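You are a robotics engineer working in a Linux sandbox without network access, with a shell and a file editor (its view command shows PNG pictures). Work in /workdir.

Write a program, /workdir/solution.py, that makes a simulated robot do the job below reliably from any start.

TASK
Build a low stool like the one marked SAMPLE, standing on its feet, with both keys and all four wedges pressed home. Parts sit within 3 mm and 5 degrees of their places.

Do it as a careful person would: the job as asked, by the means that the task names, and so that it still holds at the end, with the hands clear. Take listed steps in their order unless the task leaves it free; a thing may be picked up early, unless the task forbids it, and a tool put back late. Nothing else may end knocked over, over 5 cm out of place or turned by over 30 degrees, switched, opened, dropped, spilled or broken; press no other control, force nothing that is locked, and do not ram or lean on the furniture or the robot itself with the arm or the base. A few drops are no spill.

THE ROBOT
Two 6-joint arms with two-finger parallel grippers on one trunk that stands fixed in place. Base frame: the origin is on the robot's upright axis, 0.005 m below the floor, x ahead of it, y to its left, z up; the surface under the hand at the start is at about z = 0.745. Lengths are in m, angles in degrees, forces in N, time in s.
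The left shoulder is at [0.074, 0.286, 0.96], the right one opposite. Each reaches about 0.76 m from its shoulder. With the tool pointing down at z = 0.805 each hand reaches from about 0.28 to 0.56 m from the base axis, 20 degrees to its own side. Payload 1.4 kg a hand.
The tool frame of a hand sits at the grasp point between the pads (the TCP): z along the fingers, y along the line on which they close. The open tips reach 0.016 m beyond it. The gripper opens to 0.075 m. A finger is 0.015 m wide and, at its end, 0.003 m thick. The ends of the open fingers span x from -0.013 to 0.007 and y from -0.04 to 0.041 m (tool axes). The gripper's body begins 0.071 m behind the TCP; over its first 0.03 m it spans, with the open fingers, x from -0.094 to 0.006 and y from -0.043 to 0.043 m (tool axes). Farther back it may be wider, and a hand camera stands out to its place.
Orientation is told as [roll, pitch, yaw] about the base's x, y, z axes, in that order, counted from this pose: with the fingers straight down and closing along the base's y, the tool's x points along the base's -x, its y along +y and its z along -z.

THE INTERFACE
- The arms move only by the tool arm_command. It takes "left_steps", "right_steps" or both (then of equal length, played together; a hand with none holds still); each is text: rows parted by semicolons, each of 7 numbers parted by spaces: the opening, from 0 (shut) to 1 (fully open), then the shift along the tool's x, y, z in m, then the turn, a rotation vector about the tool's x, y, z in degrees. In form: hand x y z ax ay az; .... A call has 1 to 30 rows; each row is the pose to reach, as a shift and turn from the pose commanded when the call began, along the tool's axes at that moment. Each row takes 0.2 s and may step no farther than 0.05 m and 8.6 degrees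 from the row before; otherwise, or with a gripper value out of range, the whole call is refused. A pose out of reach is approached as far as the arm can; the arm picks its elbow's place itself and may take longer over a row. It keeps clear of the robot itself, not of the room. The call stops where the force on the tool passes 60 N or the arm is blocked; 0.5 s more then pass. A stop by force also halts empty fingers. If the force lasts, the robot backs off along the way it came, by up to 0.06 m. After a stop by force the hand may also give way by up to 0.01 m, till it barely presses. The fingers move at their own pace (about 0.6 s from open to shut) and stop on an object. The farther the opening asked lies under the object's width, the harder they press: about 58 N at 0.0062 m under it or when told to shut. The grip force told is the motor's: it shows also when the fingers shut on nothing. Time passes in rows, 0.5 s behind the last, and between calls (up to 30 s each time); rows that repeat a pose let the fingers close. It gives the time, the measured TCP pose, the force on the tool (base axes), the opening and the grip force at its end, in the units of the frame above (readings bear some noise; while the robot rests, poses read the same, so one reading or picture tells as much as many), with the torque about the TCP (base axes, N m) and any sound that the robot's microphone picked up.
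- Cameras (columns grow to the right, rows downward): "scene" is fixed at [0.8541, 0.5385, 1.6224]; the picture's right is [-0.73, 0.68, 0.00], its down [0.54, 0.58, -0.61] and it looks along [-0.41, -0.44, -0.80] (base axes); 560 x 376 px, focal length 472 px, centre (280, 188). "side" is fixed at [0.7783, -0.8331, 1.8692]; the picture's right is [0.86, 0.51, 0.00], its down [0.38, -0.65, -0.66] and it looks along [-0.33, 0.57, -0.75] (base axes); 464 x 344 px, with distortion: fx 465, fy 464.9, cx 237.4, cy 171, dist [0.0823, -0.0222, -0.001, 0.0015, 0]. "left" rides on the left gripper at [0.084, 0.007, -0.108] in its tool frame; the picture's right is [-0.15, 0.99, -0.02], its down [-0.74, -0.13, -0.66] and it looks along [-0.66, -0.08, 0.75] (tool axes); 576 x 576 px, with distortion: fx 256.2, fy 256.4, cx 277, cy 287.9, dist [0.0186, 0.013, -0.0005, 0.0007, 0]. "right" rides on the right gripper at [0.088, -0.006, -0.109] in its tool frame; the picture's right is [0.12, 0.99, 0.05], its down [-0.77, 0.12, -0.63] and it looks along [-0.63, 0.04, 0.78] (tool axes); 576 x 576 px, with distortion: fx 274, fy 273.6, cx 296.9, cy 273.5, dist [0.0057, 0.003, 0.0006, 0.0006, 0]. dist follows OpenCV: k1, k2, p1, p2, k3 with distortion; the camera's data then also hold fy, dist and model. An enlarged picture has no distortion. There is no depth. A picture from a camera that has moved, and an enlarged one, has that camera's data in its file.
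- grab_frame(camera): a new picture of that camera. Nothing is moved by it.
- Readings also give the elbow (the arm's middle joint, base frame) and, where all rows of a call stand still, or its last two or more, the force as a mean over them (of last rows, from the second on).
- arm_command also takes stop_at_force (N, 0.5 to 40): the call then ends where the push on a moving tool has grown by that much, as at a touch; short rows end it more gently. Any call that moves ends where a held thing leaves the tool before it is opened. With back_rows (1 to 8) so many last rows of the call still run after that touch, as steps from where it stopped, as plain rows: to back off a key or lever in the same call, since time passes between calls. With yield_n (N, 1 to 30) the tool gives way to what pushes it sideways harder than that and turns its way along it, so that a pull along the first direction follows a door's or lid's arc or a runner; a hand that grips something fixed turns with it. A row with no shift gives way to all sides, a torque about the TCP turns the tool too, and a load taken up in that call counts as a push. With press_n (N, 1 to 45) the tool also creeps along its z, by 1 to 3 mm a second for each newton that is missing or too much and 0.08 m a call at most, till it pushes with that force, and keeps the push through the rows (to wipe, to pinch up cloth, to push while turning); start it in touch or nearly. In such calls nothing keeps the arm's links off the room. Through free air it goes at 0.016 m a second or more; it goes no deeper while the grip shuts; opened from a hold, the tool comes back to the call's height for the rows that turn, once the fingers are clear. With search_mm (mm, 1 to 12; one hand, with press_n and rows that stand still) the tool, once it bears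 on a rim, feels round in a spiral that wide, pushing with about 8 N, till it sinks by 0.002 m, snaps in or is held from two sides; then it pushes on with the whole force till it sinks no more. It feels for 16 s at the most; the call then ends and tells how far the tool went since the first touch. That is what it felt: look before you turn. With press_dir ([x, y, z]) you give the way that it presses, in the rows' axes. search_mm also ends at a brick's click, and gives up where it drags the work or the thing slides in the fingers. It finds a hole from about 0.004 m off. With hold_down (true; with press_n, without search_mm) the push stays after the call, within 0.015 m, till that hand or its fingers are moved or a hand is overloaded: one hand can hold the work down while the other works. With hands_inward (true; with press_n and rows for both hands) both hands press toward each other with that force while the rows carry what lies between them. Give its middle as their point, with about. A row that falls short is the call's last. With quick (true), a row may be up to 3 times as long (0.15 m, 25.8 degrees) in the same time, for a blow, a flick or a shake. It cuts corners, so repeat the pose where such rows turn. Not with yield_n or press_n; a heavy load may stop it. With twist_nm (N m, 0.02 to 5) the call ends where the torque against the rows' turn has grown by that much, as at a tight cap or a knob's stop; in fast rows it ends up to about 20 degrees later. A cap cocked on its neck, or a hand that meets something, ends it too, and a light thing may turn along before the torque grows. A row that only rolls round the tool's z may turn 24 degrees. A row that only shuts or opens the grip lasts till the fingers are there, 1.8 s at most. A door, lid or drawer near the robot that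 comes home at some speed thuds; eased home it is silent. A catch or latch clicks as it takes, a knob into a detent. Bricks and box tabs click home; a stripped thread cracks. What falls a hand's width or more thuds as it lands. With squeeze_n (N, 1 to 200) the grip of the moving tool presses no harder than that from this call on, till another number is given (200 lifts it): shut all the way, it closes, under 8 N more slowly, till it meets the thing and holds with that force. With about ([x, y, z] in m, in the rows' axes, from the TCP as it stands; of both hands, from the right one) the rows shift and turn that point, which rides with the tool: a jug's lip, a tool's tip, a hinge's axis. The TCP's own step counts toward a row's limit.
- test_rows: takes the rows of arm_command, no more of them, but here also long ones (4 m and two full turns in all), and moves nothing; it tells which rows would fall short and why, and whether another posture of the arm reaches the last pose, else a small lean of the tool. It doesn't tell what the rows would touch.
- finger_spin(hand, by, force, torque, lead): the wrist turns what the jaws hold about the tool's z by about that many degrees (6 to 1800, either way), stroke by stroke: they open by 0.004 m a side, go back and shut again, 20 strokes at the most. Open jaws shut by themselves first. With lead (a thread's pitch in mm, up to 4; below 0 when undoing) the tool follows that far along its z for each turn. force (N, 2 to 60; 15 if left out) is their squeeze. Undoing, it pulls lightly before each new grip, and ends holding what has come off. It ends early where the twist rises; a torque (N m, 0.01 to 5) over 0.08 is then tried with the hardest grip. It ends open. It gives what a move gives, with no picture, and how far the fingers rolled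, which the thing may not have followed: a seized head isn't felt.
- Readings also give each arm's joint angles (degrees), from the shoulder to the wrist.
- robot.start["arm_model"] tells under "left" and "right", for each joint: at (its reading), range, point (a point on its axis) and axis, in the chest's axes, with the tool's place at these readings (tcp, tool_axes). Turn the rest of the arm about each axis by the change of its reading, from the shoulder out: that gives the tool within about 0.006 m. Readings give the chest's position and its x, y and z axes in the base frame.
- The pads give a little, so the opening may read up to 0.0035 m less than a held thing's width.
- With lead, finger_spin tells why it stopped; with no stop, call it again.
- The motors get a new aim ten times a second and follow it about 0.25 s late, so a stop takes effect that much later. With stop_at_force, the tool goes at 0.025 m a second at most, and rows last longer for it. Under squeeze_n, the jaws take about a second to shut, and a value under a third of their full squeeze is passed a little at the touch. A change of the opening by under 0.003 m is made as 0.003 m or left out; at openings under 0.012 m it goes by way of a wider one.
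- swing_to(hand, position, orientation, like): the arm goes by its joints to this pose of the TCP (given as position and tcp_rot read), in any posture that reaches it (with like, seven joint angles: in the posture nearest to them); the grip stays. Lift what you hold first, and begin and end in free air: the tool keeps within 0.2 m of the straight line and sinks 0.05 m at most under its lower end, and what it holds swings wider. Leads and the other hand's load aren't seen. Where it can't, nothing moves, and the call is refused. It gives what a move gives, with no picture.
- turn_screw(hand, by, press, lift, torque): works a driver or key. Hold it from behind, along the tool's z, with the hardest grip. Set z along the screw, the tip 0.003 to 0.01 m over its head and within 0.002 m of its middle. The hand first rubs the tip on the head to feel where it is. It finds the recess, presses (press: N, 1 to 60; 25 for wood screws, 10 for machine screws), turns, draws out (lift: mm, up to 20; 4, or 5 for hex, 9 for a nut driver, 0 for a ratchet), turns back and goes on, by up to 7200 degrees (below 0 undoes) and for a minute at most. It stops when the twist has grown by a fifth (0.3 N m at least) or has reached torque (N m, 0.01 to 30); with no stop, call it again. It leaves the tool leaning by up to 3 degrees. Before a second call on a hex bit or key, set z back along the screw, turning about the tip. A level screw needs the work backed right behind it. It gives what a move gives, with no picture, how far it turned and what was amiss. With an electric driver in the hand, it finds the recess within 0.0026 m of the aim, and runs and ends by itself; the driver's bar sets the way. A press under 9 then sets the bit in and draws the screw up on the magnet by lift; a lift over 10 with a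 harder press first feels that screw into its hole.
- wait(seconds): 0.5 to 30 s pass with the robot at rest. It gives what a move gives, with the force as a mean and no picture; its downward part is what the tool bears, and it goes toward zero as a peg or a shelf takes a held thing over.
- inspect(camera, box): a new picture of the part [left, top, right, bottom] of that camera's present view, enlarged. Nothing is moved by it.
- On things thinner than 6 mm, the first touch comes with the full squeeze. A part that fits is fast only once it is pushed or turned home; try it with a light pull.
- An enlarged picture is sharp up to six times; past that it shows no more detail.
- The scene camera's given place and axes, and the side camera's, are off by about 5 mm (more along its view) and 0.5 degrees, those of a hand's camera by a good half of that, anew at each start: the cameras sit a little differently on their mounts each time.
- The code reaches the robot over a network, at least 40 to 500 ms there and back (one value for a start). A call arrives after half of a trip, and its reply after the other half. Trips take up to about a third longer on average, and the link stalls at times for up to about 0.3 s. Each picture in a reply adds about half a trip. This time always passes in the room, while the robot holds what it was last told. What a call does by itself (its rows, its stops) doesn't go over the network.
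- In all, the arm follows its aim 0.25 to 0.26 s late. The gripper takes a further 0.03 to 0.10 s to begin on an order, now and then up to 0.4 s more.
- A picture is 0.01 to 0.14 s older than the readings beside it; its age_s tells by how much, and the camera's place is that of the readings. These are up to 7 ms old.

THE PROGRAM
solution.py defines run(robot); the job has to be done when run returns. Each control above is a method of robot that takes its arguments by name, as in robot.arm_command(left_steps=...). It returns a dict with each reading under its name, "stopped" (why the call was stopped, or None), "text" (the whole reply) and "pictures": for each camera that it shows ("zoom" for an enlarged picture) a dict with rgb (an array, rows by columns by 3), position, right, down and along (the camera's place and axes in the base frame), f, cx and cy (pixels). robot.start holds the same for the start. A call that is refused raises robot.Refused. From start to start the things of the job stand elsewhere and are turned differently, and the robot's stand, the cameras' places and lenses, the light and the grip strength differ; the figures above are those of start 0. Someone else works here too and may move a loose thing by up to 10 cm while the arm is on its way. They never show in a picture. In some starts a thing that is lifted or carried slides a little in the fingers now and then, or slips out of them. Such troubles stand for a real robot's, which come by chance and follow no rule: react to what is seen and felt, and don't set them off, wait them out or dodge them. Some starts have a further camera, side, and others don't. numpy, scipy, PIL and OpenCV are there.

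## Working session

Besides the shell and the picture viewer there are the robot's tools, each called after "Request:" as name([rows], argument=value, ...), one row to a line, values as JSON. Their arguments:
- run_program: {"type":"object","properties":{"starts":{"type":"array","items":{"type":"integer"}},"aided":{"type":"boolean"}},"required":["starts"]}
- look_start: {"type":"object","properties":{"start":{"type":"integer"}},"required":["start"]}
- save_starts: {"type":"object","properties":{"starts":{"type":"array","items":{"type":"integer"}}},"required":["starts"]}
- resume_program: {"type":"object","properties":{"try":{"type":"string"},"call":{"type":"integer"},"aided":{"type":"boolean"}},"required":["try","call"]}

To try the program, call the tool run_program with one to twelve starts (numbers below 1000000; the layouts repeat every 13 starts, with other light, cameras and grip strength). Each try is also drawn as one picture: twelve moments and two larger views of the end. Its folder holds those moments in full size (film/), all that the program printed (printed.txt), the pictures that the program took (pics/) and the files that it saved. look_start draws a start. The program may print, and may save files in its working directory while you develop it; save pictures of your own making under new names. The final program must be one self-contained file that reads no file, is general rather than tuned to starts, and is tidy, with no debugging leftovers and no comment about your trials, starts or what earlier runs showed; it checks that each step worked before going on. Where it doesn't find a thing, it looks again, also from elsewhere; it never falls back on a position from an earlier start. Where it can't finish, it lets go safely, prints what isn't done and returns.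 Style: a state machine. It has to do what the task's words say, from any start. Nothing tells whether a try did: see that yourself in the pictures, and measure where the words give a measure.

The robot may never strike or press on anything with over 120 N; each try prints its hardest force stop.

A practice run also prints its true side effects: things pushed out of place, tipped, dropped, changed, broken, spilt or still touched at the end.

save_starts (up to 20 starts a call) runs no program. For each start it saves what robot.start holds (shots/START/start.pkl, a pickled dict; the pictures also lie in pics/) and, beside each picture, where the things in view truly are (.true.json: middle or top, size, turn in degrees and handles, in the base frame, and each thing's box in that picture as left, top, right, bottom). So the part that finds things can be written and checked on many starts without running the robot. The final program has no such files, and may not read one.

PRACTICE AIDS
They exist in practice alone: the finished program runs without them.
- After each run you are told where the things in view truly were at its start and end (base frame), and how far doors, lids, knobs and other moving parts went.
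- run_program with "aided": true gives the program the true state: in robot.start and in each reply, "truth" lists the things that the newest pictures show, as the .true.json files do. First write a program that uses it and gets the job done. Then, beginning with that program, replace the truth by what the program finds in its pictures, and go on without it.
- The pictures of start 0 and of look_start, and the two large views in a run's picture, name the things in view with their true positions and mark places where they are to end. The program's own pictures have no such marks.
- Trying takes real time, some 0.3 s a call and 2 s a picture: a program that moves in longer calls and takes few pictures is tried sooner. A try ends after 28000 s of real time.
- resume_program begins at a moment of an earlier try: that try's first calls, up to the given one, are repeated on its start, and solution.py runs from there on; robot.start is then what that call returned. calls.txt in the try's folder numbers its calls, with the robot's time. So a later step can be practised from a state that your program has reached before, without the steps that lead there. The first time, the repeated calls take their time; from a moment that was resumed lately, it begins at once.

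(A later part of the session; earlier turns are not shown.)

```bash
cd /workdir && sed -n 1,400p src/h_plan.py
```

```text
# ----------------------------------------------------------------------------
# Choosing grasps, the building site and places to put parts aside
# ----------------------------------------------------------------------------

PAD = np.array([0.0015, 0.0, 0.010])
SPARE = 66  # how many millimetres the first end is drawn out till the second one stands
MOVE = 2.5  # the cost of putting a part down and taking it up again


def both_ways(*values):
    return sorted({sign * value for value in values for sign in (1, -1)})


# For each kind: the axis on which the fingers close, the width there, and the pads' places with their costs.
PINCHES = {
    "foot": [(0, 42, [((0, y, 7), (y / 45) ** 2) for y in both_ways(0, 20, 40, 60)])],
    "board": [(1, 56, [((x, 0, 7), (x / 45) ** 2) for x in both_ways(0, 25, 50, 75, 120)])],
    "stretcher": [(1, 24, [((x, 0, 20), (x / 60) ** 2) for x in both_ways(0, 25, 50, 70, 125)])],
    "end": [(0, 20, [((0, y, 90), (y / 45) ** 2) for y in both_ways(0, 25, 48)]),
            (1, 30, [((0, y, 121), 1.2) for y in both_ways(34)])],
    "key": [(1, 10, [((0, 0, 55), 0.0)]), (0, 16.5, [((0, 0, 57), 1.0)])],
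    "wedge": [(0, 19, [((0, 0, 28), 0.0)]), (1, 6.6, [((0, 0, 31), 6.0)])],
}
# The same for parts that have fallen over.
FALLEN_PINCHES = {
    **PINCHES,
    "foot": [(2, 24, [((-11, y, 12), (y / 30) ** 2) for y in both_ways(0, 25, 50)]),
             (0, 42, [((0, y, 4), (y / 30) ** 2) for y in both_ways(0, 25, 50)])],
    "board": [(2, 18, [((x, 16, 9), (x / 30) ** 2) for x in both_ways(0, 25, 50, 75)])],
    "stretcher": [(2, 44, [((x, 8, 22), (x / 30) ** 2) for x in both_ways(0, 25, 50, 75)])],
    "end": [(0, 20, [((0, 52, z), (z / 45 - 1.2) ** 2) for z in (15, 54, 93)]),
            (1, 50.6, [((-3, y, z), 0.0) for y in both_ways(37.7) for z in (49, 59)]),
            (2, 56.6, [((-5, y, 10.3), 1.0) for y in both_ways(0, 4)]),
            (1, 70, [((0, 0, -8), 1.2)]), PINCHES["end"][1]],
}
TILTS = (-30, -15, 0, 8, 16, 24, 32, 40, 46, 52)
FLIPS = (np.eye(4), HALF_TURN)

# The degrees that the joints and the metres that the hand should have to spare: as a rule, and at a pinch.
Margin = collections.namedtuple("Margin", "leeway room")
MARGINS = Margin(2.5, 0.001), Margin(0.5, -0.0012)

Grasps = collections.namedtuple("Grasps", "T width cost")
Plan = collections.namedtuple("Plan", "arm flip grasp width opening way")


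@functools.lru_cache(maxsize=64)
def make_grasps(kind, scale, rest):
    """Tool poses in the frame of a part that rests in some way, with the widths between the pads and the costs."""
    found, fingers = [], {side: finger_shape(side) for side in (1, -1)}
    lie = lying_pose(SHAPES[kind], scale, RESTS[kind][rest])
    clear = 0.0023 if rest and kind in PINS else 0.0038

    def is_free(T, opening):
        jaws = (Solid(finger, 1.0, T[None] @ pose(side * opening / 2 * Y)) for side, finger in fingers.items())
        return all(clearances(jaw, [Solid(SHAPES[kind], scale, lie)], 0.002) > 0.0015 for jaw in jaws)

    for axis, width, places in (FALLEN_PINCHES if rest else PINCHES)[kind]:
        if abs(lie[2, axis]) < 0.5:
            for (point, cost), side, tilt in itertools.product(places, (0, 180), TILTS + (-38,) * (rest > 0)):
                yaw = side + 90 * (abs(lie[0, axis]) > 0.5)
                T = tool_pose(apply(lie, np.array(point) * scale / 1000), yaw, tilt) @ pose(-PAD)
                T = lifted(T, max(clear - apply(T, fingers[1].corners)[:, 2].min(), 0))
                if not rest or (tilt < 50 and is_free(T, width * scale / 1000 + 0.012)):
                    found.append((inv(lie) @ T, width * scale / 1000, cost + (tilt / 32) ** 2))
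    return Grasps(*(np.array([row[i] for row in found]).reshape(shape) for i, shape in enumerate(((-1, 4, 4), -1, -1))))


def make_pokes():
    """Tool poses that put the shut fingertips on the origin, or a little beside it along x."""
    found = []
    for yaw, tilt, x in itertools.product((0, 90, 180, 270), TILTS, (0, -3, 3)):
        tip = (0.0015 + 0.0055 * np.sign(tilt), 0, 0.016)
        T = tool_pose((x / 1000, 0, 0), yaw, tilt) @ pose(np.negative(tip))
        found.append((T, 0.0, (x / 6) ** 2 + (tilt / 32) ** 2))
    return Grasps(*map(np.array, zip(*found)))


def make_clamps():
    """Tool poses that put the open fingers astride the origin, closing along x."""
    found = [(tool_pose((0, 0, 0), yaw, tilt) @ pose(-PAD), 0.056, (tilt / 32) ** 2)
             for yaw in (90, 270) for tilt in TILTS]
    return Grasps(*map(np.array, zip(*found)))


class Slot:
    """A place in the stool, in millimetres, with the offsets along which its part comes and the slot that hosts it."""

    def __init__(self, kind, place, *offsets, lean=0.0, host=None):
        self.kind, self.place, self.offsets, self.part = kind, np.array(place, float), np.array(offsets, float), None
        self.lean, self.host, self.pushes, self.limit, self.driven = lean, host, 0, 0.0, False

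    def home(self, scale):
        return pose(self.place * scale / 1000, rot(Y, self.lean))

    def way(self, scale):
        return np.array([self.home(scale) @ pose(offset * scale / 1000) for offset in self.offsets])


def make_slots():
    """The stool's places in the order of building."""
    feet = [Slot("foot", (x, 0, 0), (0, 0, 40), (0, 0, 0)) for x in (-95, 95)]
    first = Slot("end", (-95, 0, 24), (0, 0, 35), (0, 0, 0), host=feet[0])
    stretcher = Slot("stretcher", (0, 0, 56), (6, 0, 10), (-SPARE, 0, 0))
    second = Slot("end", (95, 0, 24), (0, 0, 35), (-24, 0, 0), (0, 0, 0), host=feet[1])
    keys = [Slot("key", (109.8 * side, 0, 59.6), (0, 0, 44), (0, 0, 24), lean=3.6 * side, host=stretcher)
            for side in (-1, 1)]
    boards = [Slot("board", (0, y, 134), (0, 0, 32), (0, 0, 0)) for y in (-34, 34)]
    wedges = [Slot("wedge", (end.place[0], y, 138), (0, 0, 24), (0, 0, 6), host=end)
              for end in (first, second) for y in (-34, 34)]
    return [*feet, first, stretcher, second, *keys, *boards, *wedges]


# Where the slots stand in that order. The threaded ones are filled while the first end is held.
FIRST, STRETCHER, SECOND = 2, 3, 4
FEET, FRAME, THREADED, KEYS, WEDGES = slice(2), slice(5), slice(3, 5), slice(5, 7), slice(9, 13)


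def flat_poses(x, y, z, yaw):
    poses = np.tile(np.eye(4), (len(x), 1, 1))
    poses[:, :3, :3] = Rotation.from_rotvec(np.outer(yaw, Z), degrees=True).as_matrix()
    poses[:, 0, 3], poses[:, 1, 3], poses[:, 2, 3] = x, y, z
    return poses


def way_down(spot):
    return np.array([lifted(spot, 0.04), spot])


def patch(low, high):
    """Points that cover a rectangle on the bench."""
    x, y = np.meshgrid(*(np.linspace(a, b, int((b - a) / 0.015) + 2) for a, b in zip(low[:2], high[:2])))
    return np.column_stack([x.ravel(), y.ravel(), np.zeros(x.size)])


def plan_gaps(points, poses, solids):
    """For each pose, how far the points stay from some solids as seen from above."""
    cell, origin = 0.002, WORK_AREA[0] - 0.2
    grid = np.ones(((WORK_AREA[1] + 0.2 - origin) / cell).astype(int)[::-1], np.uint8)
    for shape, size, T in solids:
        corners = (apply(T, shape.corners * size)[:, :2] - origin) / cell
        cv2.fillConvexPoly(grid, cv2.convexHull(corners.round().astype(np.int32)), 0)
    moved = points @ poses[:, :2, :3].transpose(0, 2, 1) + poses[:, None, :2, 3]
    return lookup(cv2.distanceTransform(grid, cv2.DIST_L2, 5), (moved - origin) / cell).min(1) * cell


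class Planner:
    def __init__(self, rig, parts, slots, edge):
        self.rig, self.scene, self.parts, self.slots, self.edge = rig, rig.scene, parts, slots, edge
        racked = np.mean([part.world()[:3, 3] for part in parts if part.kind not in LOOSE], axis=0)
        self.holder, self.builder = (rig.arms[hand] for hand in (HANDS if racked[1] < 0 else HANDS[::-1]))
        across = [apply(inv(edge) @ T, shape.corners * size)[:, 0] for shape, size, T in rig.things()]
        self.span = np.concatenate(across).min() - 0.03, np.concatenate(across).max() + 0.08
        self.stool = self.scene.add(Node("stool", rig.bench, np.eye(4)), 0, 0)
        self.holding = []

    @property
    def site(self):
        return self.stool.world()

    def grasps(self, kind, T=WORLD):
        return make_grasps(kind, round(self.scene.scale, 3), rest_of(kind, T))

    def solid(self, kind, T):
        return Solid(SHAPES[kind], self.scene.scale, T)

    def arms_for(self, kind):
        return [self.builder] if kind in ("end", "stretcher") else [self.builder, self.holder]

    # -- grasps --------------------------------------------------------------

    def opening_for(self, arm, start, grasp, width, obstacles, margin):
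        """How far to open the fingers to come down freely on a grasp, or None."""
        path = inverse(arm.hand, np.array([lifted(start @ grasp, h) for h in (0, 0.012, 0.025, 0.045)]))
        for slack in (0.02, 0.012):
            opening = min(width + slack, FULL_OPENING)
            if self.rig.room(arm, path, opening, obstacles, limit=0.003).min() > 0.0015 + margin.room / 2:
                return opening
        return None

    def choose(self, kind, start, way, arms, obstacles, wary=(), margin=MARGINS[0], flips=FLIPS):
        """The easiest plan to take a part, either way round, from a pose along a way; None if there is none.

        The arm stays clear of the obstacles, and well clear of the wary ones."""
        grasps, options = self.grasps(kind, start), []
        for arm, flip in itertools.product(arms, flips):
            poses = np.array([start, lifted(start, 0.045), *way @ flip])
            strains = arm.strain(poses[:, None] @ grasps.T, margin.leeway)
            costs = grasps.cost + strains[:2].max(0) + strains[2:].max(0)
            options += [(cost, arm, flip, flip @ T, width)
                        for cost, T, width in zip(costs, grasps.T, grasps.width) if np.isfinite(cost)]
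        best, around = (np.inf, None), [*obstacles, *wary, self.solid(kind, start)]
        for cost, arm, flip, grasp, width in sorted(options, key=lambda option: option[0])[:150]:
            path = inverse(arm.hand, way @ grasp)
            if cost < best[0] and self.rig.room(arm, path, width + 0.008, obstacles, limit=0.002).min() > margin.room:
                opening = self.opening_for(arm, start @ flip, grasp, width, around, margin)
                gap = min(clearances(body, wary, 0.05).min() for body, _ in arm.bodies(path, width + 0.02))
                if opening and gap > 0.009 + 3 * margin.room and cost + 40 * (0.05 - gap) < best[0]:
                    best = cost + 40 * (0.05 - gap), Plan(arm, flip, grasp, width, opening, way)
        return best[1]

    def approach(self, grasps, way, obstacles):
        """The easiest plan for an empty hand to follow a way in one of some poses."""
        for margin in MARGINS:
            strains = {arm: arm.strain(way[:, None] @ grasps.T, margin.leeway).max(0) for arm in self.rig.free_arms()}
            options = [(cost + strain, arm, T, width) for arm in strains
                       for strain, T, width, cost in zip(strains[arm], *grasps) if np.isfinite(strain)]
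            for _, arm, T, width in sorted(options, key=lambda option: option[0]):
                path = inverse(arm.hand, way @ T)
                if self.rig.room(arm, path, width, obstacles, limit=0.003).min() > 0.0015 + margin.room:
                    return Plan(arm, np.eye(4), T, width, width, way)
        raise Setback("no hand can get at a key or wedge")

    def hand_costs(self, arm, grasps, poses, obstacles, slack):
        """The costs of grasps, infinite where the hand alone would touch obstacles at one of a part's poses."""
        costs = grasps.cost.copy()
        for width in np.unique(grasps.width):
            own = np.flatnonzero(grasps.width == width)
            for body, extra in arm.hand_bodies((poses[:, None] @ grasps.T[own]).reshape(-1, 4, 4), width + slack):
                gaps = np.minimum(clearances(body, obstacles, 0.006), heights(body) - self.rig.floor()) - extra
                costs[own[gaps.reshape(len(poses), -1).min(0) < 0.0015]] = np.inf
        return costs

    def taking_costs(self, arm, kind, start, obstacles):
        """The costs of each grasp on a part that lies at a pose among obstacles."""
        grasps, poses = self.grasps(kind, start), np.array([start, lifted(start, 0.02), lifted(start, 0.045)])
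        return (self.hand_costs(arm, grasps, poses, obstacles + [self.solid(kind, start)], 0.012)
                + arm.strain(poses[::2, None] @ grasps.T).max(0))

    @staticmethod
    def lying_costs(arm, grasps, spots):
        """The costs of each grasp on a part at each of some free spots."""
        return grasps.cost + np.maximum(*(arm.strain(lifted(spots, h)[:, None] @ grasps.T) for h in (0, 0.045)))

    def twins(self, kind):
        """For each grasp, the one that it becomes when the part is turned by half a turn."""
        T = self.grasps(kind).T
        return np.abs((HALF_TURN @ T)[:, None] - T).sum((2, 3)).argmin(1)

    # -- the stages of the job, as they should come --------------------------

    def built(self, slot, site):
        """The solids of the stool just before a slot is filled."""
        scale, count = self.scene.scale, self.slots.index(slot)
        drawn = pose(-SPARE * scale / 1000 * X) if count in (STRETCHER, SECOND) else np.eye(4)
        return [self.solid(other.kind, site @ (drawn if other.place[0] <= 0 else np.eye(4)) @ other.home(scale))
                for other in self.slots[:count]]

    def supply(self, kind, parts):
        """The parts of a kind in the order of their use, which begins on the holder's side."""
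        shoulder = self.holder.links[0].T
        return sorted((part for part in parts if part.kind == kind), key=lambda part: distance(part.world(), shoulder))

    def waiting(self, slot, layout, part=None):
        """The solids around the stool just before a slot is filled, with the parts lying as a layout tells."""
        count = self.slots.index(slot)
        kinds = {other.kind for other in self.slots[count:]}
        gone = [other.part for other in self.slots[:count]] + [part]
        return self.rig.things(self.parts) + [self.solid(other.kind, T) for other, T in layout.items()
                                              if other.kind in kinds and other not in gone]

    def hold(self, slot, end, shift, obstacles, margin=MARGINS[0]):
        """A plan to bring an end from where it stands to its slot, shifted along the stool by some millimetres."""
        scale = self.scene.scale
        goal = self.site @ slot.home(scale) @ pose(shift * scale / 1000 * X)
        arm = self.holder if slot is self.slots[FIRST] else self.builder
        return self.choose("end", end, np.array([end, goal]), [arm], obstacles, (), margin, FLIPS[:1])

    def delivery(self, part, start, slot, layout):
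        """A plan that would take a part from a pose into a slot when its turn comes, or None."""
        scale = self.scene.scale
        obstacles = self.waiting(slot, layout, part) + self.built(slot, self.site)
        way = self.site @ slot.way(scale)
        wary = self.holding if slot in self.slots[THREADED] else []
        return self.choose(part.kind, start, way, self.arms_for(part.kind), obstacles, wary)

    # -- the site ------------------------------------------------------------

    def zone(self):
        """The rectangle, in the stool's frame, that building needs."""
        return np.array([(-141 - SPARE, -82, 0), (130, 82, 100)]) * self.scene.scale / 1000

    def on_bench(self, points, poses):
        """For each pose, how far the points lie within the bench's known part."""
        local = inv(self.edge) @ poses
        x, y = np.moveaxis(points @ local[:, :2, :3].transpose(0, 2, 1) + local[:, None, :2, 3], 2, 0)
        return np.minimum.reduce([y, x - self.span[0], self.span[1] - x]).min(1)

    def sites(self, layout):
        """Poses for the stool, the easiest first, judged by the arms' reach."""
        scale, floor = self.scene.scale, self.rig.floor()
        grid = np.meshgrid(np.arange(0.2, 0.65, 0.015), np.arange(-0.3, 0.31, 0.015), np.arange(0, 360, 10))
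        x, y, yaw = (axis.ravel() for axis in grid)
        sites = flat_poses(x, y, floor, yaw)
        feet = np.vstack([patch(*np.array([(x - 21, -82), (x + 21, 82)]) * scale / 1000) for x in (-95 - SPARE, 95)])
        sites = sites[self.on_bench(feet, sites) > 0]
        fixed = self.rig.things([part for part in self.parts if part.kind in LOOSE])
        room = np.minimum(self.on_bench(feet, sites) + 0.012, plan_gaps(patch(*self.zone()), sites, fixed))
        sites, costs = sites[room > 0.015], 0.05 / room[room > 0.015]

        def reach(arm, tools, own):
            """At each site, the least cost among some sequences of tool poses."""
            usable = np.flatnonzero(np.isfinite(own))
            totals = [(own[usable] + arm.strain(part[:, None, None] @ tools[:, usable]).max(1)).min(1, initial=np.inf)
                      for part in np.array_split(sites, len(sites) // 300 + 1)]
            return np.concatenate(totals)

        origin = pose(floor * Z)
        for slot in sorted(self.slots, key=lambda slot: -slot.place[2]):
            grasps, way = self.grasps(slot.kind), slot.way(scale)
            tools, kin = way[[0, -1], None] @ grasps.T, self.supply(slot.kind, layout)
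            if slot.kind not in LOOSE:
                kin = kin[[other for other in self.slots if other.kind == slot.kind].index(slot):]
            around = {part: T for part, T in layout.items() if part in kin or part.kind != slot.kind}
            options = []
            for arm in self.arms_for(slot.kind):
                placing = self.hand_costs(arm, grasps, origin @ way, self.built(slot, origin), 0.008)
                taking = np.min([self.taking_costs(arm, slot.kind, layout[part], self.waiting(slot, around, part))
                                 for part in (kin if slot.kind in LOOSE else kin[:1])], axis=0)
                taking = np.minimum(taking, taking[self.twins(slot.kind)]) - grasps.cost
                options.append(reach(arm, tools, placing + np.minimum(taking, MOVE if slot.kind in LOOSE else np.inf)))
            costs = costs + np.min(options, axis=0)
            if slot is self.slots[FIRST]:
                way = np.array([lifted(way[-1], 0.045), shifted(way[-1], -SPARE * scale / 1000 * X)])
                costs += reach(self.holder, way[:, None] @ grasps.T, grasps.cost)
            if slot.kind == "key":
                head = apply(slot.home(scale), SHAPES["key"].high * Z * scale)
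                pokes, way = make_pokes(), np.array([pose(head + height * Z) for height in (0.045, 0)])
                own = self.hand_costs(self.builder, pokes, origin @ way, self.built(slot, origin), 0.0)
                costs += np.min([reach(arm, way[:, None] @ pokes.T, own) for arm in self.rig.arms.values()], axis=0)
            sites, costs = sites[np.isfinite(costs)], costs[np.isfinite(costs)]
            if DEBUG>1: print("   ",slot.kind,slot.place,len(sites))
            if not len(sites):
                return []
        for part, T in layout.items():
            if part.kind in ("board", "stretcher"):
                costs += MOVE * (plan_gaps(patch(*self.zone()), sites, [self.solid(part.kind, T)]) < 0.02)
        if DEBUG: print('sites',len(sites),np.sort(costs)[:5])
        return sites[np.argsort(costs)]

    def choose_site(self):
        """Settle on the easiest site at which the whole job can be played through."""
        layout = {part: part.world() for part in self.parts}
        tried = []
        for site in self.sites(layout):
            if len(tried) < 40 and not any(is_near(site, T, 0.025, 15) for T in tried):
                tried.append(site)
                self.stool.T = lifted(site, -self.rig.floor())
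                if self.rehearse(dict(layout)):
                    return site
        return None

    def rehearse(self, layout):
        scale, racked = self.scene.scale, {part: T for part, T in layout.items() if part.kind not in LOOSE}
        end = self.site @ self.slots[FIRST].home(scale)
        hold = self.hold(self.slots[FIRST], end, -SPARE, self.waiting(self.slots[FIRST], racked))
        if hold is None:
            return False
        self.holding = self.holder.solids(inverse(self.holder.hand, hold.way[-1] @ hold.grasp), hold.width)
        for slot in self.slots:
            kin = self.supply(slot.kind, racked)
            if kin:
                part = next((part for part in kin if self.delivery(part, racked[part], slot, racked)), None)
                if DEBUG and not part: print('  no delivery',slot.kind,slot.place)
                if part is None:
                    return False
                del racked[part]
        placed = {}
        for _ in range(12):
            if len(placed) == 2 and not self.unready(layout):
                return True
            move = self.next_move(layout, placed)
            if move is None:
                if DEBUG: print('  stuck',[p.kind for p in self.unready(layout)],len(placed))
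                return False
            part, slot, plan = move
            layout[part] = plan.way[-1]
            if DEBUG: print('  move',part.kind,plan.arm.hand,'slot' if slot else 'aside',plan.way[-1][:2,3].round(2),round(yaw_of(plan.way[-1])),'tilt',round(180-tilt_of(plan.grasp)),'at',apply(plan.grasp,PAD)*1000); getattr(self,'log',[]).append((part,plan.way[-1]))
            if slot:
                placed[part] = slot
        return False

    # -- readying the loose parts --------------------------------------------

    def zone_solid(self):
        return Solid(Shape([box(*(self.zone().T.ravel() * 1000))], creases=False), 1.0, self.site)

    def goals(self, kind):
        return [slot for slot in self.slots if slot.kind == kind and slot.part is None]

    def footprint(self, kind, T):
        """Points in a part's frame that cover what it covers of the bench at a pose."""
        R = resting(kind, T)
        corners = SHAPES[kind].corners @ R.T * self.scene.scale
        return patch(corners.min(0), corners.max(0)) @ R

    def is_ready(self, part, T, layout, slots):
        """Whether a part lying at a pose is off the site and can later be taken from there to any of some slots."""
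```

```bash
cd /workdir && ls runs/071_start62/pics | grep png | sed -n 28,60p | tr '\n' ' ' && python3 - <<'EOF'
import cv2,numpy as np,glob
fs=[glob.glob('runs/071_start62/pics/%03d_*.png'%n)[0] for n in (68,73,74,76,78,80,83,88,89)]
ims=[]
for f in fs:
    im=cv2.imread(f); im=cv2.resize(im,(480,int(480*im.shape[0]/im.shape[1]))); im=np.pad(im,((0,max(0,480-im.shape[0])),(0,0),(0,0)))[:480].copy()
    cv2.putText(im,f.split('/')[-1],(5,20),0,0.6,(0,255,255),2); ims.append(im)
cv2.imwrite('m.png',np.vstack([np.hstack(ims[i:i+3]) for i in (0,3,6)]))
EOF
cat replay.py | head -60
```

```text
059_scene.png 060_side.png 063_left.png 065_left.png 070_left.png 072_left.png 078_left.png 079_scene.png 080_side.png 082_left.png 088_scene.png 089_side.png 091_scene.png 092_side.png 093_left.png 094_right.png 095_scene.png 096_side.png 099_left.png 105_scene.png 106_side.png 108_scene.png 109_side.png 110_left.png 111_right.png 112_scene.png 113_side.png 116_left.png 121_scene.png 122_side.png 124_scene.png 125_side.png 126_left.png """replay.py RUN state_call look...: refit stored looks from a state"""
import sys,re,json,glob,numpy as np,time,off
from PIL import Image
def pics(run,call,count):
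    out=[]
    calls=[int(l.split()[0]) for l in open('runs/%s/calls.txt'%run) if 'grab_frame' in l or 'inspect' in l]
    files=sorted((f for f in glob.glob('runs/%s/pics/*.json'%run) if '/000_' not in f),key=lambda f:int(f.split('/')[-1].split('_')[0]))
    for c in range(call-count+1,call+1):
        f=[files[calls.index(c)]]
        d=json.load(open(f[0])); d['rgb']=np.array(Image.open(f[0][:-4]+'png').convert('RGB')); out.append(d)
    return out
def views_of(g,run,look):
    job=g['job']; l=[l for l in open('runs/%s/log.txt'%run) if l.startswith('  look %d '%look)][0]
    m=re.match(r'  look \d+ \[(\d+)\] (\w+)',l); print(l.strip()[:200])
    vs=[]
    for c,d in zip(m[2],pics(run,int(m[1]),len(m[2]))):
        name=dict(L='left',R='right',c='scene',s='side')[c]
        if name in job.rig.arms: job.rig.arms[name].sense_picture(d)
        vs.append(g['View'](d,job.rig.cameras[name]))
    return vs
if __name__=='__main__':
    run=sys.argv[1]; g=off.env('runs/%s/state_%03d.pkl'%(run,int(sys.argv[2]))); job=g['job']
    import os; os.makedirs('runs/x',exist_ok=True)
    for look in map(int,sys.argv[3:]):
        vs=views_of(g,run,look); arm=job.carrier(); T0=arm.load.T
        job.hands.unsettle(arm.load,0.4); g['DEBUG'].n=look
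        t=time.time(); os.chdir('runs/x'); job.hands.compare(vs,[arm.load]); os.chdir('../..')
        D=g['inv'](T0)@arm.load.T; print('    change',D[:3,3]*1000,np.degrees(g['rotvec'](D)),'%.1fs'%(time.time()-t))Traceback (most recent call last):
  File "<stdin>", line 2, in <module>
IndexError: list index out of range
```

View /workdir/m.png

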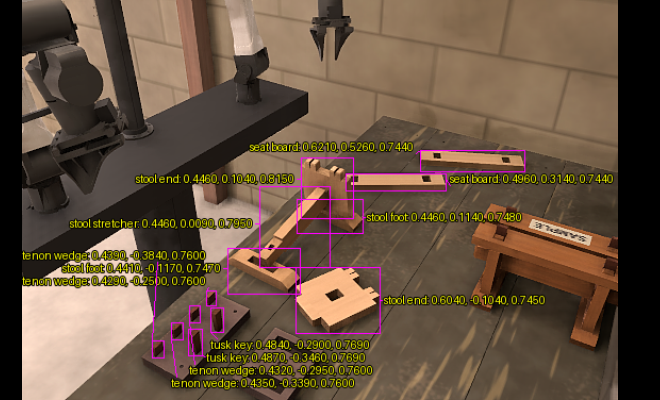

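```bash
cd /workdir && cat src/g_find.py
```

```text
# ----------------------------------------------------------------------------
# Finding things
# ----------------------------------------------------------------------------

# Where the racks hold their parts, in millimetres from the rack's middle on the bench.
RACKED = {"end rack": [("end", (x, 0, 22)) for x in (-40, 40)],
          "key rack": [("key", (x, 27.5, 4)) for x in (-25, 35)]
          + [("wedge", (x, -27.5, 8)) for x in (-72, -24, 24, 72)]}
KEY_RACK_PLACE = (15.5, -164, 0)
LOOSE = ("board", "board", "stretcher", "foot", "foot")
WORK_AREA = np.array([(0.15, -0.8), (1.15, 0.9)])
# How far first poses may be off, in millimetres and degrees.
ON_BENCH = (8, 8, 0.01), (0.01, 0.01, 4)
FLAT = (3, 3, 0.01), (0.01, 0.01, 4)
ASKEW = 3, 6

Outline = collections.namedtuple("Outline", "T inner ring")


def scattered(points, count):
    """Some of the points, as far apart as they come."""
    chosen, gaps = [0], np.full(len(points), np.inf)
    while len(chosen) < min(count, len(points)):
        gaps = np.minimum(gaps, np.linalg.norm(points - points[chosen[-1]], axis=1))
        chosen.append(int(gaps.argmax()))
    return points[chosen]


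def inner_points(shape, count):
    points = np.random.default_rng(0).uniform(shape.low, shape.high, (6000, 3))
    return scattered(points[shape.gap(points) < -min(0.003, shape.radius / 40)], count)


def make_outline(shape, scale, rest):
    """How a shape rests over the origin, with points within it and pairs of points of which one is seen beside it."""
    T, (width, length, height) = lying_pose(shape, scale, rest), np.ptp(shape.corners @ rest.T, axis=0) * scale
    x, y = width / 2 + 0.008, length / 2 + 0.008
    sides = itertools.pairwise([(x, y), (-x, y), (-x, -y), (x, -y), (x, y)])
    ring = scattered(np.vstack([np.linspace(a, b, 40) for a, b in sides]), 32)
    return Outline(T, apply(T, inner_points(shape, 60) * scale),
                   np.array([np.column_stack([ring, np.full(len(ring), z)]) for z in (0, height)]))


class Finder:
    """Finds things by their outline in wood colour, then tests each find by its edges."""

    def __init__(self, rig):
        self.rig, self.scene = rig, rig.scene
        self.sample = self._add("sample", rig.bench)
        self.end_rack, self.key_rack = (self._add(kind, rig.bench) for kind in RACKED)
        self.parts = [self._add(kind, rig.bench) for kind in LOOSE]
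        for rack in (self.end_rack, self.key_rack):
            self.parts += [self._add(kind, rack, place) for kind, place in RACKED[rack.kind]]

    def _add(self, kind, parent, place=(0, 0, 0)):
        T = pose(np.array(place) * self.scene.scale / 1000)
        return self.scene.add(Node(kind, parent, T, None, "rack" if kind in RACKED else "wood"), (1.5, 1.5, 0.5), 1)

    def show(self, root, present):
        for node in self.scene.family(root):
            node.shape = SHAPES[node.kind] if present else None

    def missing(self):
        return [node for node in (self.sample, self.end_rack, self.key_rack, *self.parts) if node.shape is None]

    def guesses(self, node, view, timber, fallen):
        """First poses for a thing that stands on the bench, or may have fallen over there, as (score, pose)."""
        scale = self.scene.scale
        if node is self.key_rack:
            beside = pose(np.array(KEY_RACK_PLACE) * scale / 1000)
            return [(1.0, self.end_rack.T @ flip @ beside) for flip in (np.eye(4), HALF_TURN) if self.end_rack.shape]
        shape = SHAPES["racked ends" if node is self.end_rack else node.kind]
        rests = [np.eye(3)]
        if fallen:
            rests += [rot(Z, yaw) @ rest for rest in RESTS[node.kind][1:] for yaw in (0, 180)]
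        return [guess for rest in rests for guess in self.sweep(view, timber, make_outline(shape, scale, rest))]

    def trial(self, views, node, T, spread):
        """How well a thing fits some views from a first pose on, and the scene's poses with it."""
        scene = self.scene
        before, cov, parent = scene.snapshot(), scene.cov.copy(), node.parent
        scene.reset(node, self.rig.bench, T, *spread, WORLD)
        self.show(node, True)
        report = scene.fit(views)
        shares, weights = np.array([report.get(member, (0, 0)) for member in scene.family(node)]).T
        after = scene.snapshot()
        self.show(node, False)
        scene.restore(before)
        scene.cov, node.parent = cov, parent
        return shares @ np.sqrt(weights) / (np.sqrt(weights).sum() + 1), after

    def find(self, view, lost=()):
        """Look in a view for the missing things on the bench and pose those found. Lost parts may lie on any face."""
        loose = [part for part in self.parts
                 if part.kind in LOOSE or (part.kind == "end" and part.parent is self.rig.bench)]
        for group in ([self.sample], [self.end_rack], [self.key_rack], loose):
            while self.find_one({node.kind: node for node in group if node.shape is None}.values(), view, lost):
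                pass

    def find_one(self, nodes, view, lost):
        if not nodes:
            return False
        timber = self.timber(view)
        guesses = [(*guess, node) for node in nodes for guess in self.guesses(node, view, timber, node in lost)]
        best = (0.6 if lost else 0.5, None, None)
        for _, T, node in sorted(guesses, key=lambda guess: -guess[0])[:12 if lost else 6]:
            best = max(best, (*self.trial([view], node, T, ON_BENCH), node), key=lambda option: option[0])
            if DEBUG and lost: print('   ',node.kind,round(_,2),T[:2,3]*1000,round(yaw_of(T)),'rest',rest_of(node.kind,T) if node.kind in RESTS else 0,'best',round(best[0],2))
            if best[0] > 0.7 and not lost:
                break
        _, poses, node = best
        if node:
            self.scene.restore(poses)
            self.scene.reset(node, self.rig.bench, node.T, (80, 80, 0.01), (0.01, 0.01, 20), WORLD)
            self.show(node, True)
            self.scene.measure(view, node)
            self.scene.loosen(node, (1.5, 1.5, 0), (0, 0, 1), WORLD)
        return node is not None

    def stray_wood(self, view, kind):
        """Places on the bench where a view shows wood that no known thing accounts for, as (area, point)."""
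        mask = np.uint8(self.timber(view, kind in PINS) > 0.3)
        mask = cv2.morphologyEx(mask, cv2.MORPH_OPEN, np.ones((3, 3), np.uint8))
        _, _, stats, centres = cv2.connectedComponentsWithStats(mask)
        camera = view.camera.world()
        rays = view.rays(centres[1:]) @ camera[:3, :3].T
        depths = (self.rig.floor() + 0.015 - camera[2, 3]) / np.minimum(rays[:, 2], -0.01)
        points = camera[:3, 3] + depths[:, None] * rays
        areas = stats[1:, cv2.CC_STAT_AREA] * (depths / view.focal[0]) ** 2
        return [(area, point) for area, point in zip(areas, points)
                if area > 0.25 * SHAPES[kind].radius * min(SHAPES[kind].radius, 0.03)
                and np.all((WORK_AREA[0] < point[:2]) & (point[:2] < WORK_AREA[1]))]

    def tumble(self, kind, views, point):
        """Poses near a point, turned in any way, at which a part lies in the stray wood of all views; best first."""
        shape, scale, floor, random = SHAPES[kind], self.scene.scale, self.rig.floor(), np.random.default_rng(0)
        cloud, radius = (inner_points(shape, 48) - shape.middle) * scale, shape.radius * scale
        timbers = [self.timber(view, kind in PINS) for view in views]

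        def shade(points):
            return np.mean([lookup(timber, view.project(apply(inv(view.camera.world()), points)))
                            for view, timber in zip(views, timbers)], axis=0)

        def rate(places, turns):
            points = cloud @ turns.transpose(0, 2, 1) + places[:, None]
            return shade(points).mean(1) - 20 * np.maximum(floor - points[..., 2].min(1), 0)

        places = random.uniform(-0.06, 0.06, (40000, 3)) + (*point[:2], max(point[2] - 0.04, floor + 0.06))
        places = random.choice(places[np.argsort(-shade(places[:, None])[:, 0])[:200]], 20000)
        turns = Rotation.from_quat(random.normal(size=(len(places), 4))).as_matrix()
        best = np.argsort(-rate(places, turns))[:60]
        places, turns = places[best], turns[best]
        for stride in np.geomspace(0.3, 0.015, 40):
            steps = stride * random.normal(size=(len(places), 20, 6)) * (np.arange(20) > 0)[:, None]
            places = (places[:, None] + 0.5 * radius * steps[..., :3]).reshape(-1, 3)
            twists = steps[..., 3:].reshape(-1, 3) * (0.5 + np.ptp(cloud, axis=0) / radius)
            turns = np.repeat(turns, 20, axis=0) @ turned(twists)
            scores = rate(places, turns).reshape(-1, 20)
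            best = scores.argmax(1) + 20 * np.arange(len(scores))
            places, turns = places[best], turns[best]
        found = []
        for index in np.argsort(-scores.max(1)):
            T = pose(places[index] - floor * Z, turns[index]) @ pose(-shape.middle * scale)
            for twin in (plainest(kind, scale, twin) for twin in (T, T @ half_turn(kind, scale, Y))):
                if scores[index].max() > 0.15 and not any(is_near(twin, U, radius / 4, 25) for U in found):
                    found.append(twin)
                    if DEBUG>1: print('    tumble %.2f'%scores[index].max(),places[index]*1000,twin[2,:3]*100)
        return found

    def find_fallen(self, part, outlines, views, point):
        """Look for a part near a point, however it lies: by its outline in some views and its edges in the newest."""
        scale, kind = self.scene.scale, part.kind
        starts = [(plainest(kind, scale, inv(self.rig.bench.T) @ part.world()), ASKEW)]
        for T in self.tumble(kind, outlines, point)[:6]:
            lie = lying_pose(SHAPES[kind], scale, RESTS[kind][rest_of(kind, T)])
            upright = T @ inv(lie)
            if tilt_of(upright) < 25 and upright[2, 3] < 0.006:
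                starts.append((flat_pose(*upright[:2, 3], 0, yaw_of(upright)) @ lie, FLAT))
            starts.append((T, ASKEW))
        best = (0.55, None, None)
        for T, spread in starts:
            share, poses = self.trial(views, part, T, spread)
            if DEBUG: print('    trial',spread is FLAT,'%.2f'%share,T[:3,3]*1000,poses[0][self.scene.nodes.index(part)][2,:3]*100)
            best = max(best, (share + 0.03 * (spread is FLAT), poses, spread), key=lambda option: option[0])
            if best[0] > 0.85:
                break
        _, poses, spread = best
        if poses:
            self.scene.restore(poses)
            self.scene.reset(part, self.rig.bench, part.T, *spread, WORLD)
            self.show(part, True)

    def near_edge(self, views):
        """The bench's near edge, to which the racks stand square, as a pose on it whose y axis points inward."""
        frame = self.key_rack.world() @ pose(SHAPES["key rack"].low * self.scene.scale * Y)
        along, inward = np.meshgrid(np.arange(-0.8, 0.1, 0.01), np.arange(0, -0.13, -0.002))
        points = apply(frame, np.dstack([along, inward, 0 * along]))
        steps = []
        for view in views:
            pixels = view.project(apply(inv(view.camera.world()), points))
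            free = view.inside(pixels, 8) & (self.scene.cast(view, pixels.reshape(-1, 2))[1] < 0).reshape(along.shape)
            colour = cv2.blur(lookup(view.colour, pixels), (1, 5))[:, free.all(0)] if free.all(0).any() else None
            if colour is not None:
                steps.append(np.linalg.norm(colour[6:] - colour[:-6], axis=2) / (colour[3:-3, :, 0] + 30))
        if not steps:
            return frame
        profile = np.minimum(np.hstack(steps), 0.3).mean(1)
        if DEBUG>1: print((profile*100).round().astype(int))
        first = np.flatnonzero(profile > 0.85 * profile.max())[0]
        return frame @ pose(inward[first + 3, 0] * Y) if profile.max() > 1.5 * np.median(profile) else frame

    def timber(self, view, dark=False):
        """A picture that is 1 on pale wood, or on dark, -1 off it and 0 where a known thing is in the way."""
        known = np.zeros(view.rgb.shape[:2], np.uint8)
        back = inv(view.camera.world())
        for node in self.scene.nodes:
            for piece in node.shape.pieces if node.shape and not (dark and node.stuff == "rack") else ():
                points = apply(back @ node.world(), piece * self.scene.size_of(node))
                if points[:, 2].min() > 0.02:
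                    cv2.fillConvexPoly(known, cv2.convexHull(view.project(points).round().astype(np.int32)), 1)
        rim = 2 * math.ceil(view.focal[0] / 500) + 1
        known = cv2.dilate(known, np.ones((rim, rim), np.uint8)) | (view.border == 0)
        rgb = cv2.GaussianBlur(view.rgb.astype(np.float32), (0, 0), 1.0) + 6
        woodiness = 2.2 * np.log(rgb[..., 0] / rgb[..., 1]) if dark else cv2.GaussianBlur(view.wood, (0, 0), 1.0)
        bench = view.project(apply(back, self._grid(0.01)))
        column, row = bench[view.inside(bench)].astype(int).T
        levels = woodiness[row, column][known[row, column] == 0]
        level = np.percentile(levels, 20 if dark else 35) if len(levels) else np.inf
        return np.float32(np.clip((woodiness - level - 0.42) / (0.12 if dark else 0.2), -1, 1) * (1 - known))

    def _grid(self, step):
        x, y = np.meshgrid(*(np.arange(low, high, step) for low, high in WORK_AREA.T))
        return np.column_stack([x.ravel(), y.ravel(), np.full(x.size, self.rig.floor())])

    def sweep(self, view, timber, outline):
        """The likeliest poses on the bench for an outline, as (score, pose)."""
        back = inv(view.camera.world()).astype(np.float32)

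        def shade(spots, points):
            local = apply(back, spots).astype(np.float32)[:, None] + (points @ back[:3, :3].T).astype(np.float32)
            return lookup(timber, view.project(local))

        def rate(spots, yaw):
            R = rot(Z, yaw)
            inner = shade(spots, outline.inner @ R.T)
            ring = np.minimum(*(shade(spots, level @ R.T) for level in outline.ring))
            return sum(hits.sum(1) / (np.abs(hits).sum(1) + 0.25 * hits.shape[1]) for hits in (inner, -ring)) / 1.6

        step = np.clip(np.ptp(outline.inner[:, :2], axis=0).min() / 3, 0.004, 0.012)
        spots = self._grid(step)
        core = outline.inner[np.argsort(np.linalg.norm(outline.inner[:, :2], axis=1))[:30:4]]
        spots = spots[shade(spots, core).max(1) > 0.5]
        if not len(spots):
            return []
        yaws = np.arange(0, 180, np.clip(np.degrees(1.3 * step / np.abs(outline.inner[:, :2]).max()), 4, 12))
        scores = np.array([rate(spots, yaw) for yaw in yaws])
        found = []
        while len(found) < 3 and scores.max() > 0.3:
            turn_index, spot = np.unravel_index(scores.argmax(), scores.shape)
            found.append((scores.max(), flat_pose(*spots[spot] - self.rig.floor() * Z, yaws[turn_index]) @ outline.T))
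            near = np.linalg.norm(spots - spots[spot], axis=1) < 3.5 * step
            scores[np.ix_(np.abs(wrap(yaws - yaws[turn_index], 180)) < 20, near)] = -1
        return found
```

```bash
cd /workdir && cat > cp.py <<'EOF'
"""cp.py RUN call call ... -> m.png (raw pictures by call number)"""
import cv2,numpy as np,glob,sys
run=sys.argv[1]
calls=[int(l.split()[0]) for l in open('runs/%s/calls.txt'%run) if 'grab_frame' in l or 'inspect' in l]
files=sorted((f for f in glob.glob('runs/%s/pics/*.png'%run) if '/000_' not in f),key=lambda f:int(f.split('/')[-1].split('_')[0]))
ims=[]
for c in sys.argv[2:]:
    f=files[calls.index(int(c))]; im=cv2.imread(f); im=cv2.resize(im,(480,int(480*im.shape[0]/im.shape[1]))); im=np.pad(im,((0,max(0,480-im.shape[0])),(0,0),(0,0)))[:480].copy()
    cv2.putText(im,c+' '+f.split('/')[-1],(5,20),0,0.6,(0,255,255),2); ims.append(im)
while len(ims)%3: ims.append(0*ims[0])
cv2.imwrite('m.png',np.vstack([np.hstack(ims[i:i+3]) for i in range(0,len(ims),3)]))
EOF
python3 cp.py 071_start62 68 73 74 76 78 83; sed -n 1,200p src/f_rig.py
```

```text
# ----------------------------------------------------------------------------
# The robot as a whole: looking, and moving without touching what it shouldn't
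# ----------------------------------------------------------------------------


TOUCH = 10.0  # an upward force beyond what the joints' friction makes up
MOST_LEAD = 15.0  # degrees by which a command may lead a joint before the wrist gives out


class Setback(Exception):
    """A step didn't go as planned, perhaps because a thing has moved; the job takes stock and tries again."""

    def __init__(self, text, thing=None):
        super().__init__(text)
        self.thing = thing


class NoWay(Setback):
    """An arm can't get to a pose without touching something, and hasn't moved."""


def straight(arm, A, B, step):
    """Joint angles along the straight way from one tool pose to another, or None if it leaves the reach."""
    count = int(max(distance(A, B), angle_between(A, B) * 0.004) / step) + 1
    poses = np.array([blend(A, B, t) for t in np.arange(1, count + 1) / count])
    return inverse(arm.hand, poses) if arm.leeway(poses).min() > -3 else None


def between(start, goal, step=0.015):
    """Evenly spaced joint angles from start to goal."""
    span = np.abs(goal - start) @ np.radians([0.55, 0.5, 0.4, 0.3, 0.25, 0.15])
    return np.linspace(start, goal, int(span / step) + 2)[1:]


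def displaced(arm, q, shift):
    """Joint angles that shift the tool, leaning it outward if its reach calls for that."""
    frames = joint_frames(arm.hand, q)
    axis = np.cross(unit((frames[-1, :3, 3] - frames[0, :3, 3]) * (1, 1, 0)), Z)
    for tilt in (0, 15, 30, 45):
        moved = pose(frames[-1, :3, 3] + shift, rot(axis, tilt) @ frames[-1, :3, :3])
        if arm.leeway(moved) > 2:
            return inverse(arm.hand, moved)
    return q


class Rig:
    def __init__(self, robot):
        self.robot = robot
        self.scene = Scene(0.96, 0.03)
        self.bench = self.scene.add(Node("bench", None, pose((0, 0, 0.74))), (0.001, 0.001, 10), 0.001)
        self.arms = {hand: Arm(robot, self.scene, hand) for hand in HANDS}
        self.cameras = {hand: arm.camera for hand, arm in self.arms.items()}
        for name, data in robot.start["pictures"].items():
            if name not in HANDS:
                self.cameras[name] = self.scene.add(Node(name, None, camera_pose(data)), (5, 5, 8), 0.5)
        self.fixed_cameras = [name for name in self.cameras if name not in HANDS]
        self.trunk = Solid(trunk_shape(), 1.0, np.eye(4))
        self.random = np.random.default_rng(1)
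        self.heard = ""

    def free_arms(self):
        return [arm for arm in self.arms.values() if arm.load is None]

    # -- looking -------------------------------------------------------------

    def picture(self, name, point=None, span=0.1):
        """A view from a camera; with a point, enlarged to show a span around it."""
        if point is None:
            data = self.robot.grab_frame(camera=name)["pictures"][name]
        else:
            lens = self.robot.start["pictures"][name]
            size = np.array(lens["rgb"].shape[1::-1])
            x, y, depth = apply(inv(self.cameras[name].world()), point)
            depth = max(depth, 0.03)
            half = size / 2 * np.clip(span * lens["f"] / depth / size.min(), 1 / 6, 0.95)
            pixel = lens["cx"] + lens["f"] * x / depth, lens["cy"] + lens["f"] * y / depth
            middle = np.clip(pixel, half, size - half)
            corners = [int(v) for v in (*(middle - half), *(middle + half))]
            data = self.robot.inspect(camera=name, box=corners)["pictures"]["zoom"]
        if name in self.arms:
            self.arms[name].sense_picture(data)
        return View(data, self.cameras[name])

    def sees(self, name, point, span):
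        """Whether a camera has a view of what lies round a point, with no arm in the way."""
        view = View(self.robot.start["pictures"][name], self.cameras[name])
        around = point + span / 5 * np.vstack([np.eye(3), -np.eye(3)])
        local = apply(inv(view.camera.world()), around)
        pixels = view.project(local)
        unhidden = self.scene.cast(view, pixels)[0] > local[:, 2] - span / 2
        return np.sum(view.inside(pixels, 5) & (local[:, 2] > 0.03) & unhidden) >= 2

    def vantages(self, point, span, count):
        """Free hands with poses above all things, from which they see round a point in directions far apart."""
        things, around = self.things(), point + span / 5 * np.vstack([np.eye(3), -np.eye(3)[:2], np.zeros(3)])
        options, chosen = [], []

        def share_seen(eye, solids):
            depths = [shape.cast(apply(inv(T), eye) / size, (around - eye) @ T[:3, :3] / size)[0]
                      for shape, size, T in solids]
            return np.mean(np.min(depths, axis=0) > 0.95)

        def merit(option):
            return option[0] + min([np.linalg.norm(option[3] - other[3]) for other in chosen] + [0.8])

        for arm in self.free_arms():
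            draws = self.random.uniform((-0.3, -0.3, -180, -20), (0.3, 0.3, 180, 70), (1500, 4))
            tools = np.array([tool_pose((*point[:2] + (x, y), self.floor() + 0.22), *turn) for x, y, *turn in draws])
            for T in tools[arm.leeway(tools) > 8]:
                camera, q = T @ arm.camera.T, inverse(arm.hand, T)
                sight = point - camera[:3, 3]
                if unit(sight) @ camera[:3, 2] > 0.8 and self.room(arm, [q], FULL_OPENING, things)[0] > 0.015:
                    own = [body._replace(T=body.T[0]) for body, _ in arm.hand_bodies(T[None], FULL_OPENING)]
                    worth = share_seen(camera[:3, 3], things + own) - np.linalg.norm(sight)
                    options.append((worth, arm, T, unit(sight)))
        while options and len(chosen) < count:
            chosen.append(max(options, key=merit))
        return [(arm, T) for _, arm, T, _ in chosen]

    def fit(self, views, suspects=(), loosen=None):
        """Fit the scene to some views; a suspect is taken to have moved only if that clearly suits them better."""
        scene = self.scene
        before, prior = scene.snapshot(), scene.cov.copy()
        held = {arm.load: arm.load.T for arm in self.arms.values() if arm.load in suspects}

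        def shoved(node):
            scene.restore(before)
            scene.cov = prior.copy()
            loosen(node)

        def slid_down(node):
            scene.reset(node, node.parent, held[node], (1, 0.4, 1), (0.3, 1.2, 0.3), node.parent.T)
            scene.loosen(node, (0, 0, 4), 0, WORLD)
            return scene.seek(views, node)

        def swivelled(node):
            loosen(node)
            return scene.seek(views, node)

        report = scene.fit(views)
        for node, suppose in [*itertools.product(suspects, [shoved]), *itertools.product(held, [slid_down, swivelled])]:
            share, weight = report.get(node, (1, 0))
            if share < 0.93:
                after, cov = scene.snapshot(), scene.cov.copy()
                step = suppose(node)
                wider = scene.cov.copy()
                other = scene.fit(views, step)
                if DEBUG: DEBUG.moved(self,node,report,other,after,suppose.__name__)
                if other.get(node, (0, 0))[0] > share + 0.04 + 1.5 / weight:
                    report, prior = other, wider
                else:
                    scene.restore(after)
                    scene.cov = cov
        for arm in self.arms.values():
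            arm.locate(arm.q)
        return report

    # -- room ----------------------------------------------------------------

    def floor(self):
        return self.bench.T[2, 3]

    def things(self, without=()):
        """The solids of all things that no hand carries, but for some."""
        away = set(without) | {arm.tool for arm in self.arms.values()}
        return [self.scene.solid(node) for node in self.scene.nodes
                if node.shape is not None and node.stuff != "robot" and away.isdisjoint(node.chain())]

    def carried(self, arm):
        """The solids that ride with a hand, in its tool's axes."""
        return [self.scene.solid(node, inv(arm.tool.T) @ node.world()) for node in self.scene.nodes
                if node.tracked and arm.tool in node.chain()]

    def partner(self, arm):
        """The solids of the other arm and of what it carries."""
        other = self.arms["left" if arm.hand == "right" else "right"]
        loads = [Solid(shape, size, other.tool.T @ T) for shape, size, T in self.carried(other)]
        return other.solids(other.joints(), other.width) + loads

    def busy(self):
        """The solids of an arm that holds something while the other is free."""
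        return self.partner(*self.free_arms()) if len(self.free_arms()) == 1 else []

    def room(self, arm, path, opening, obstacles, carried=(), limit=0.02):
        """The gap between an arm and the obstacles, the bench and the trunk at each of some joint angles."""
        result = np.full(len(path), limit)
        for body, extra in arm.bodies(path, opening, carried):
            others = obstacles if body.shape is arm.links[0].shape else obstacles + [self.trunk]
            gaps = np.minimum(clearances(body, others, limit + extra), heights(body) - self.floor())
            result = np.minimum(result, gaps - extra)
        return result

    def route(self, arm, goal):
        """Joint angles that lead an arm freely to a goal, or None."""
        hand, start = arm.hand, arm.joints()
        obstacles, carried = self.things() + self.partner(arm), self.carried(arm)
        opening = arm.gripped if arm.load else max(arm.width, arm.grip * FULL_OPENING)
        ends = [forward(hand, q) for q in (start, goal)]
```

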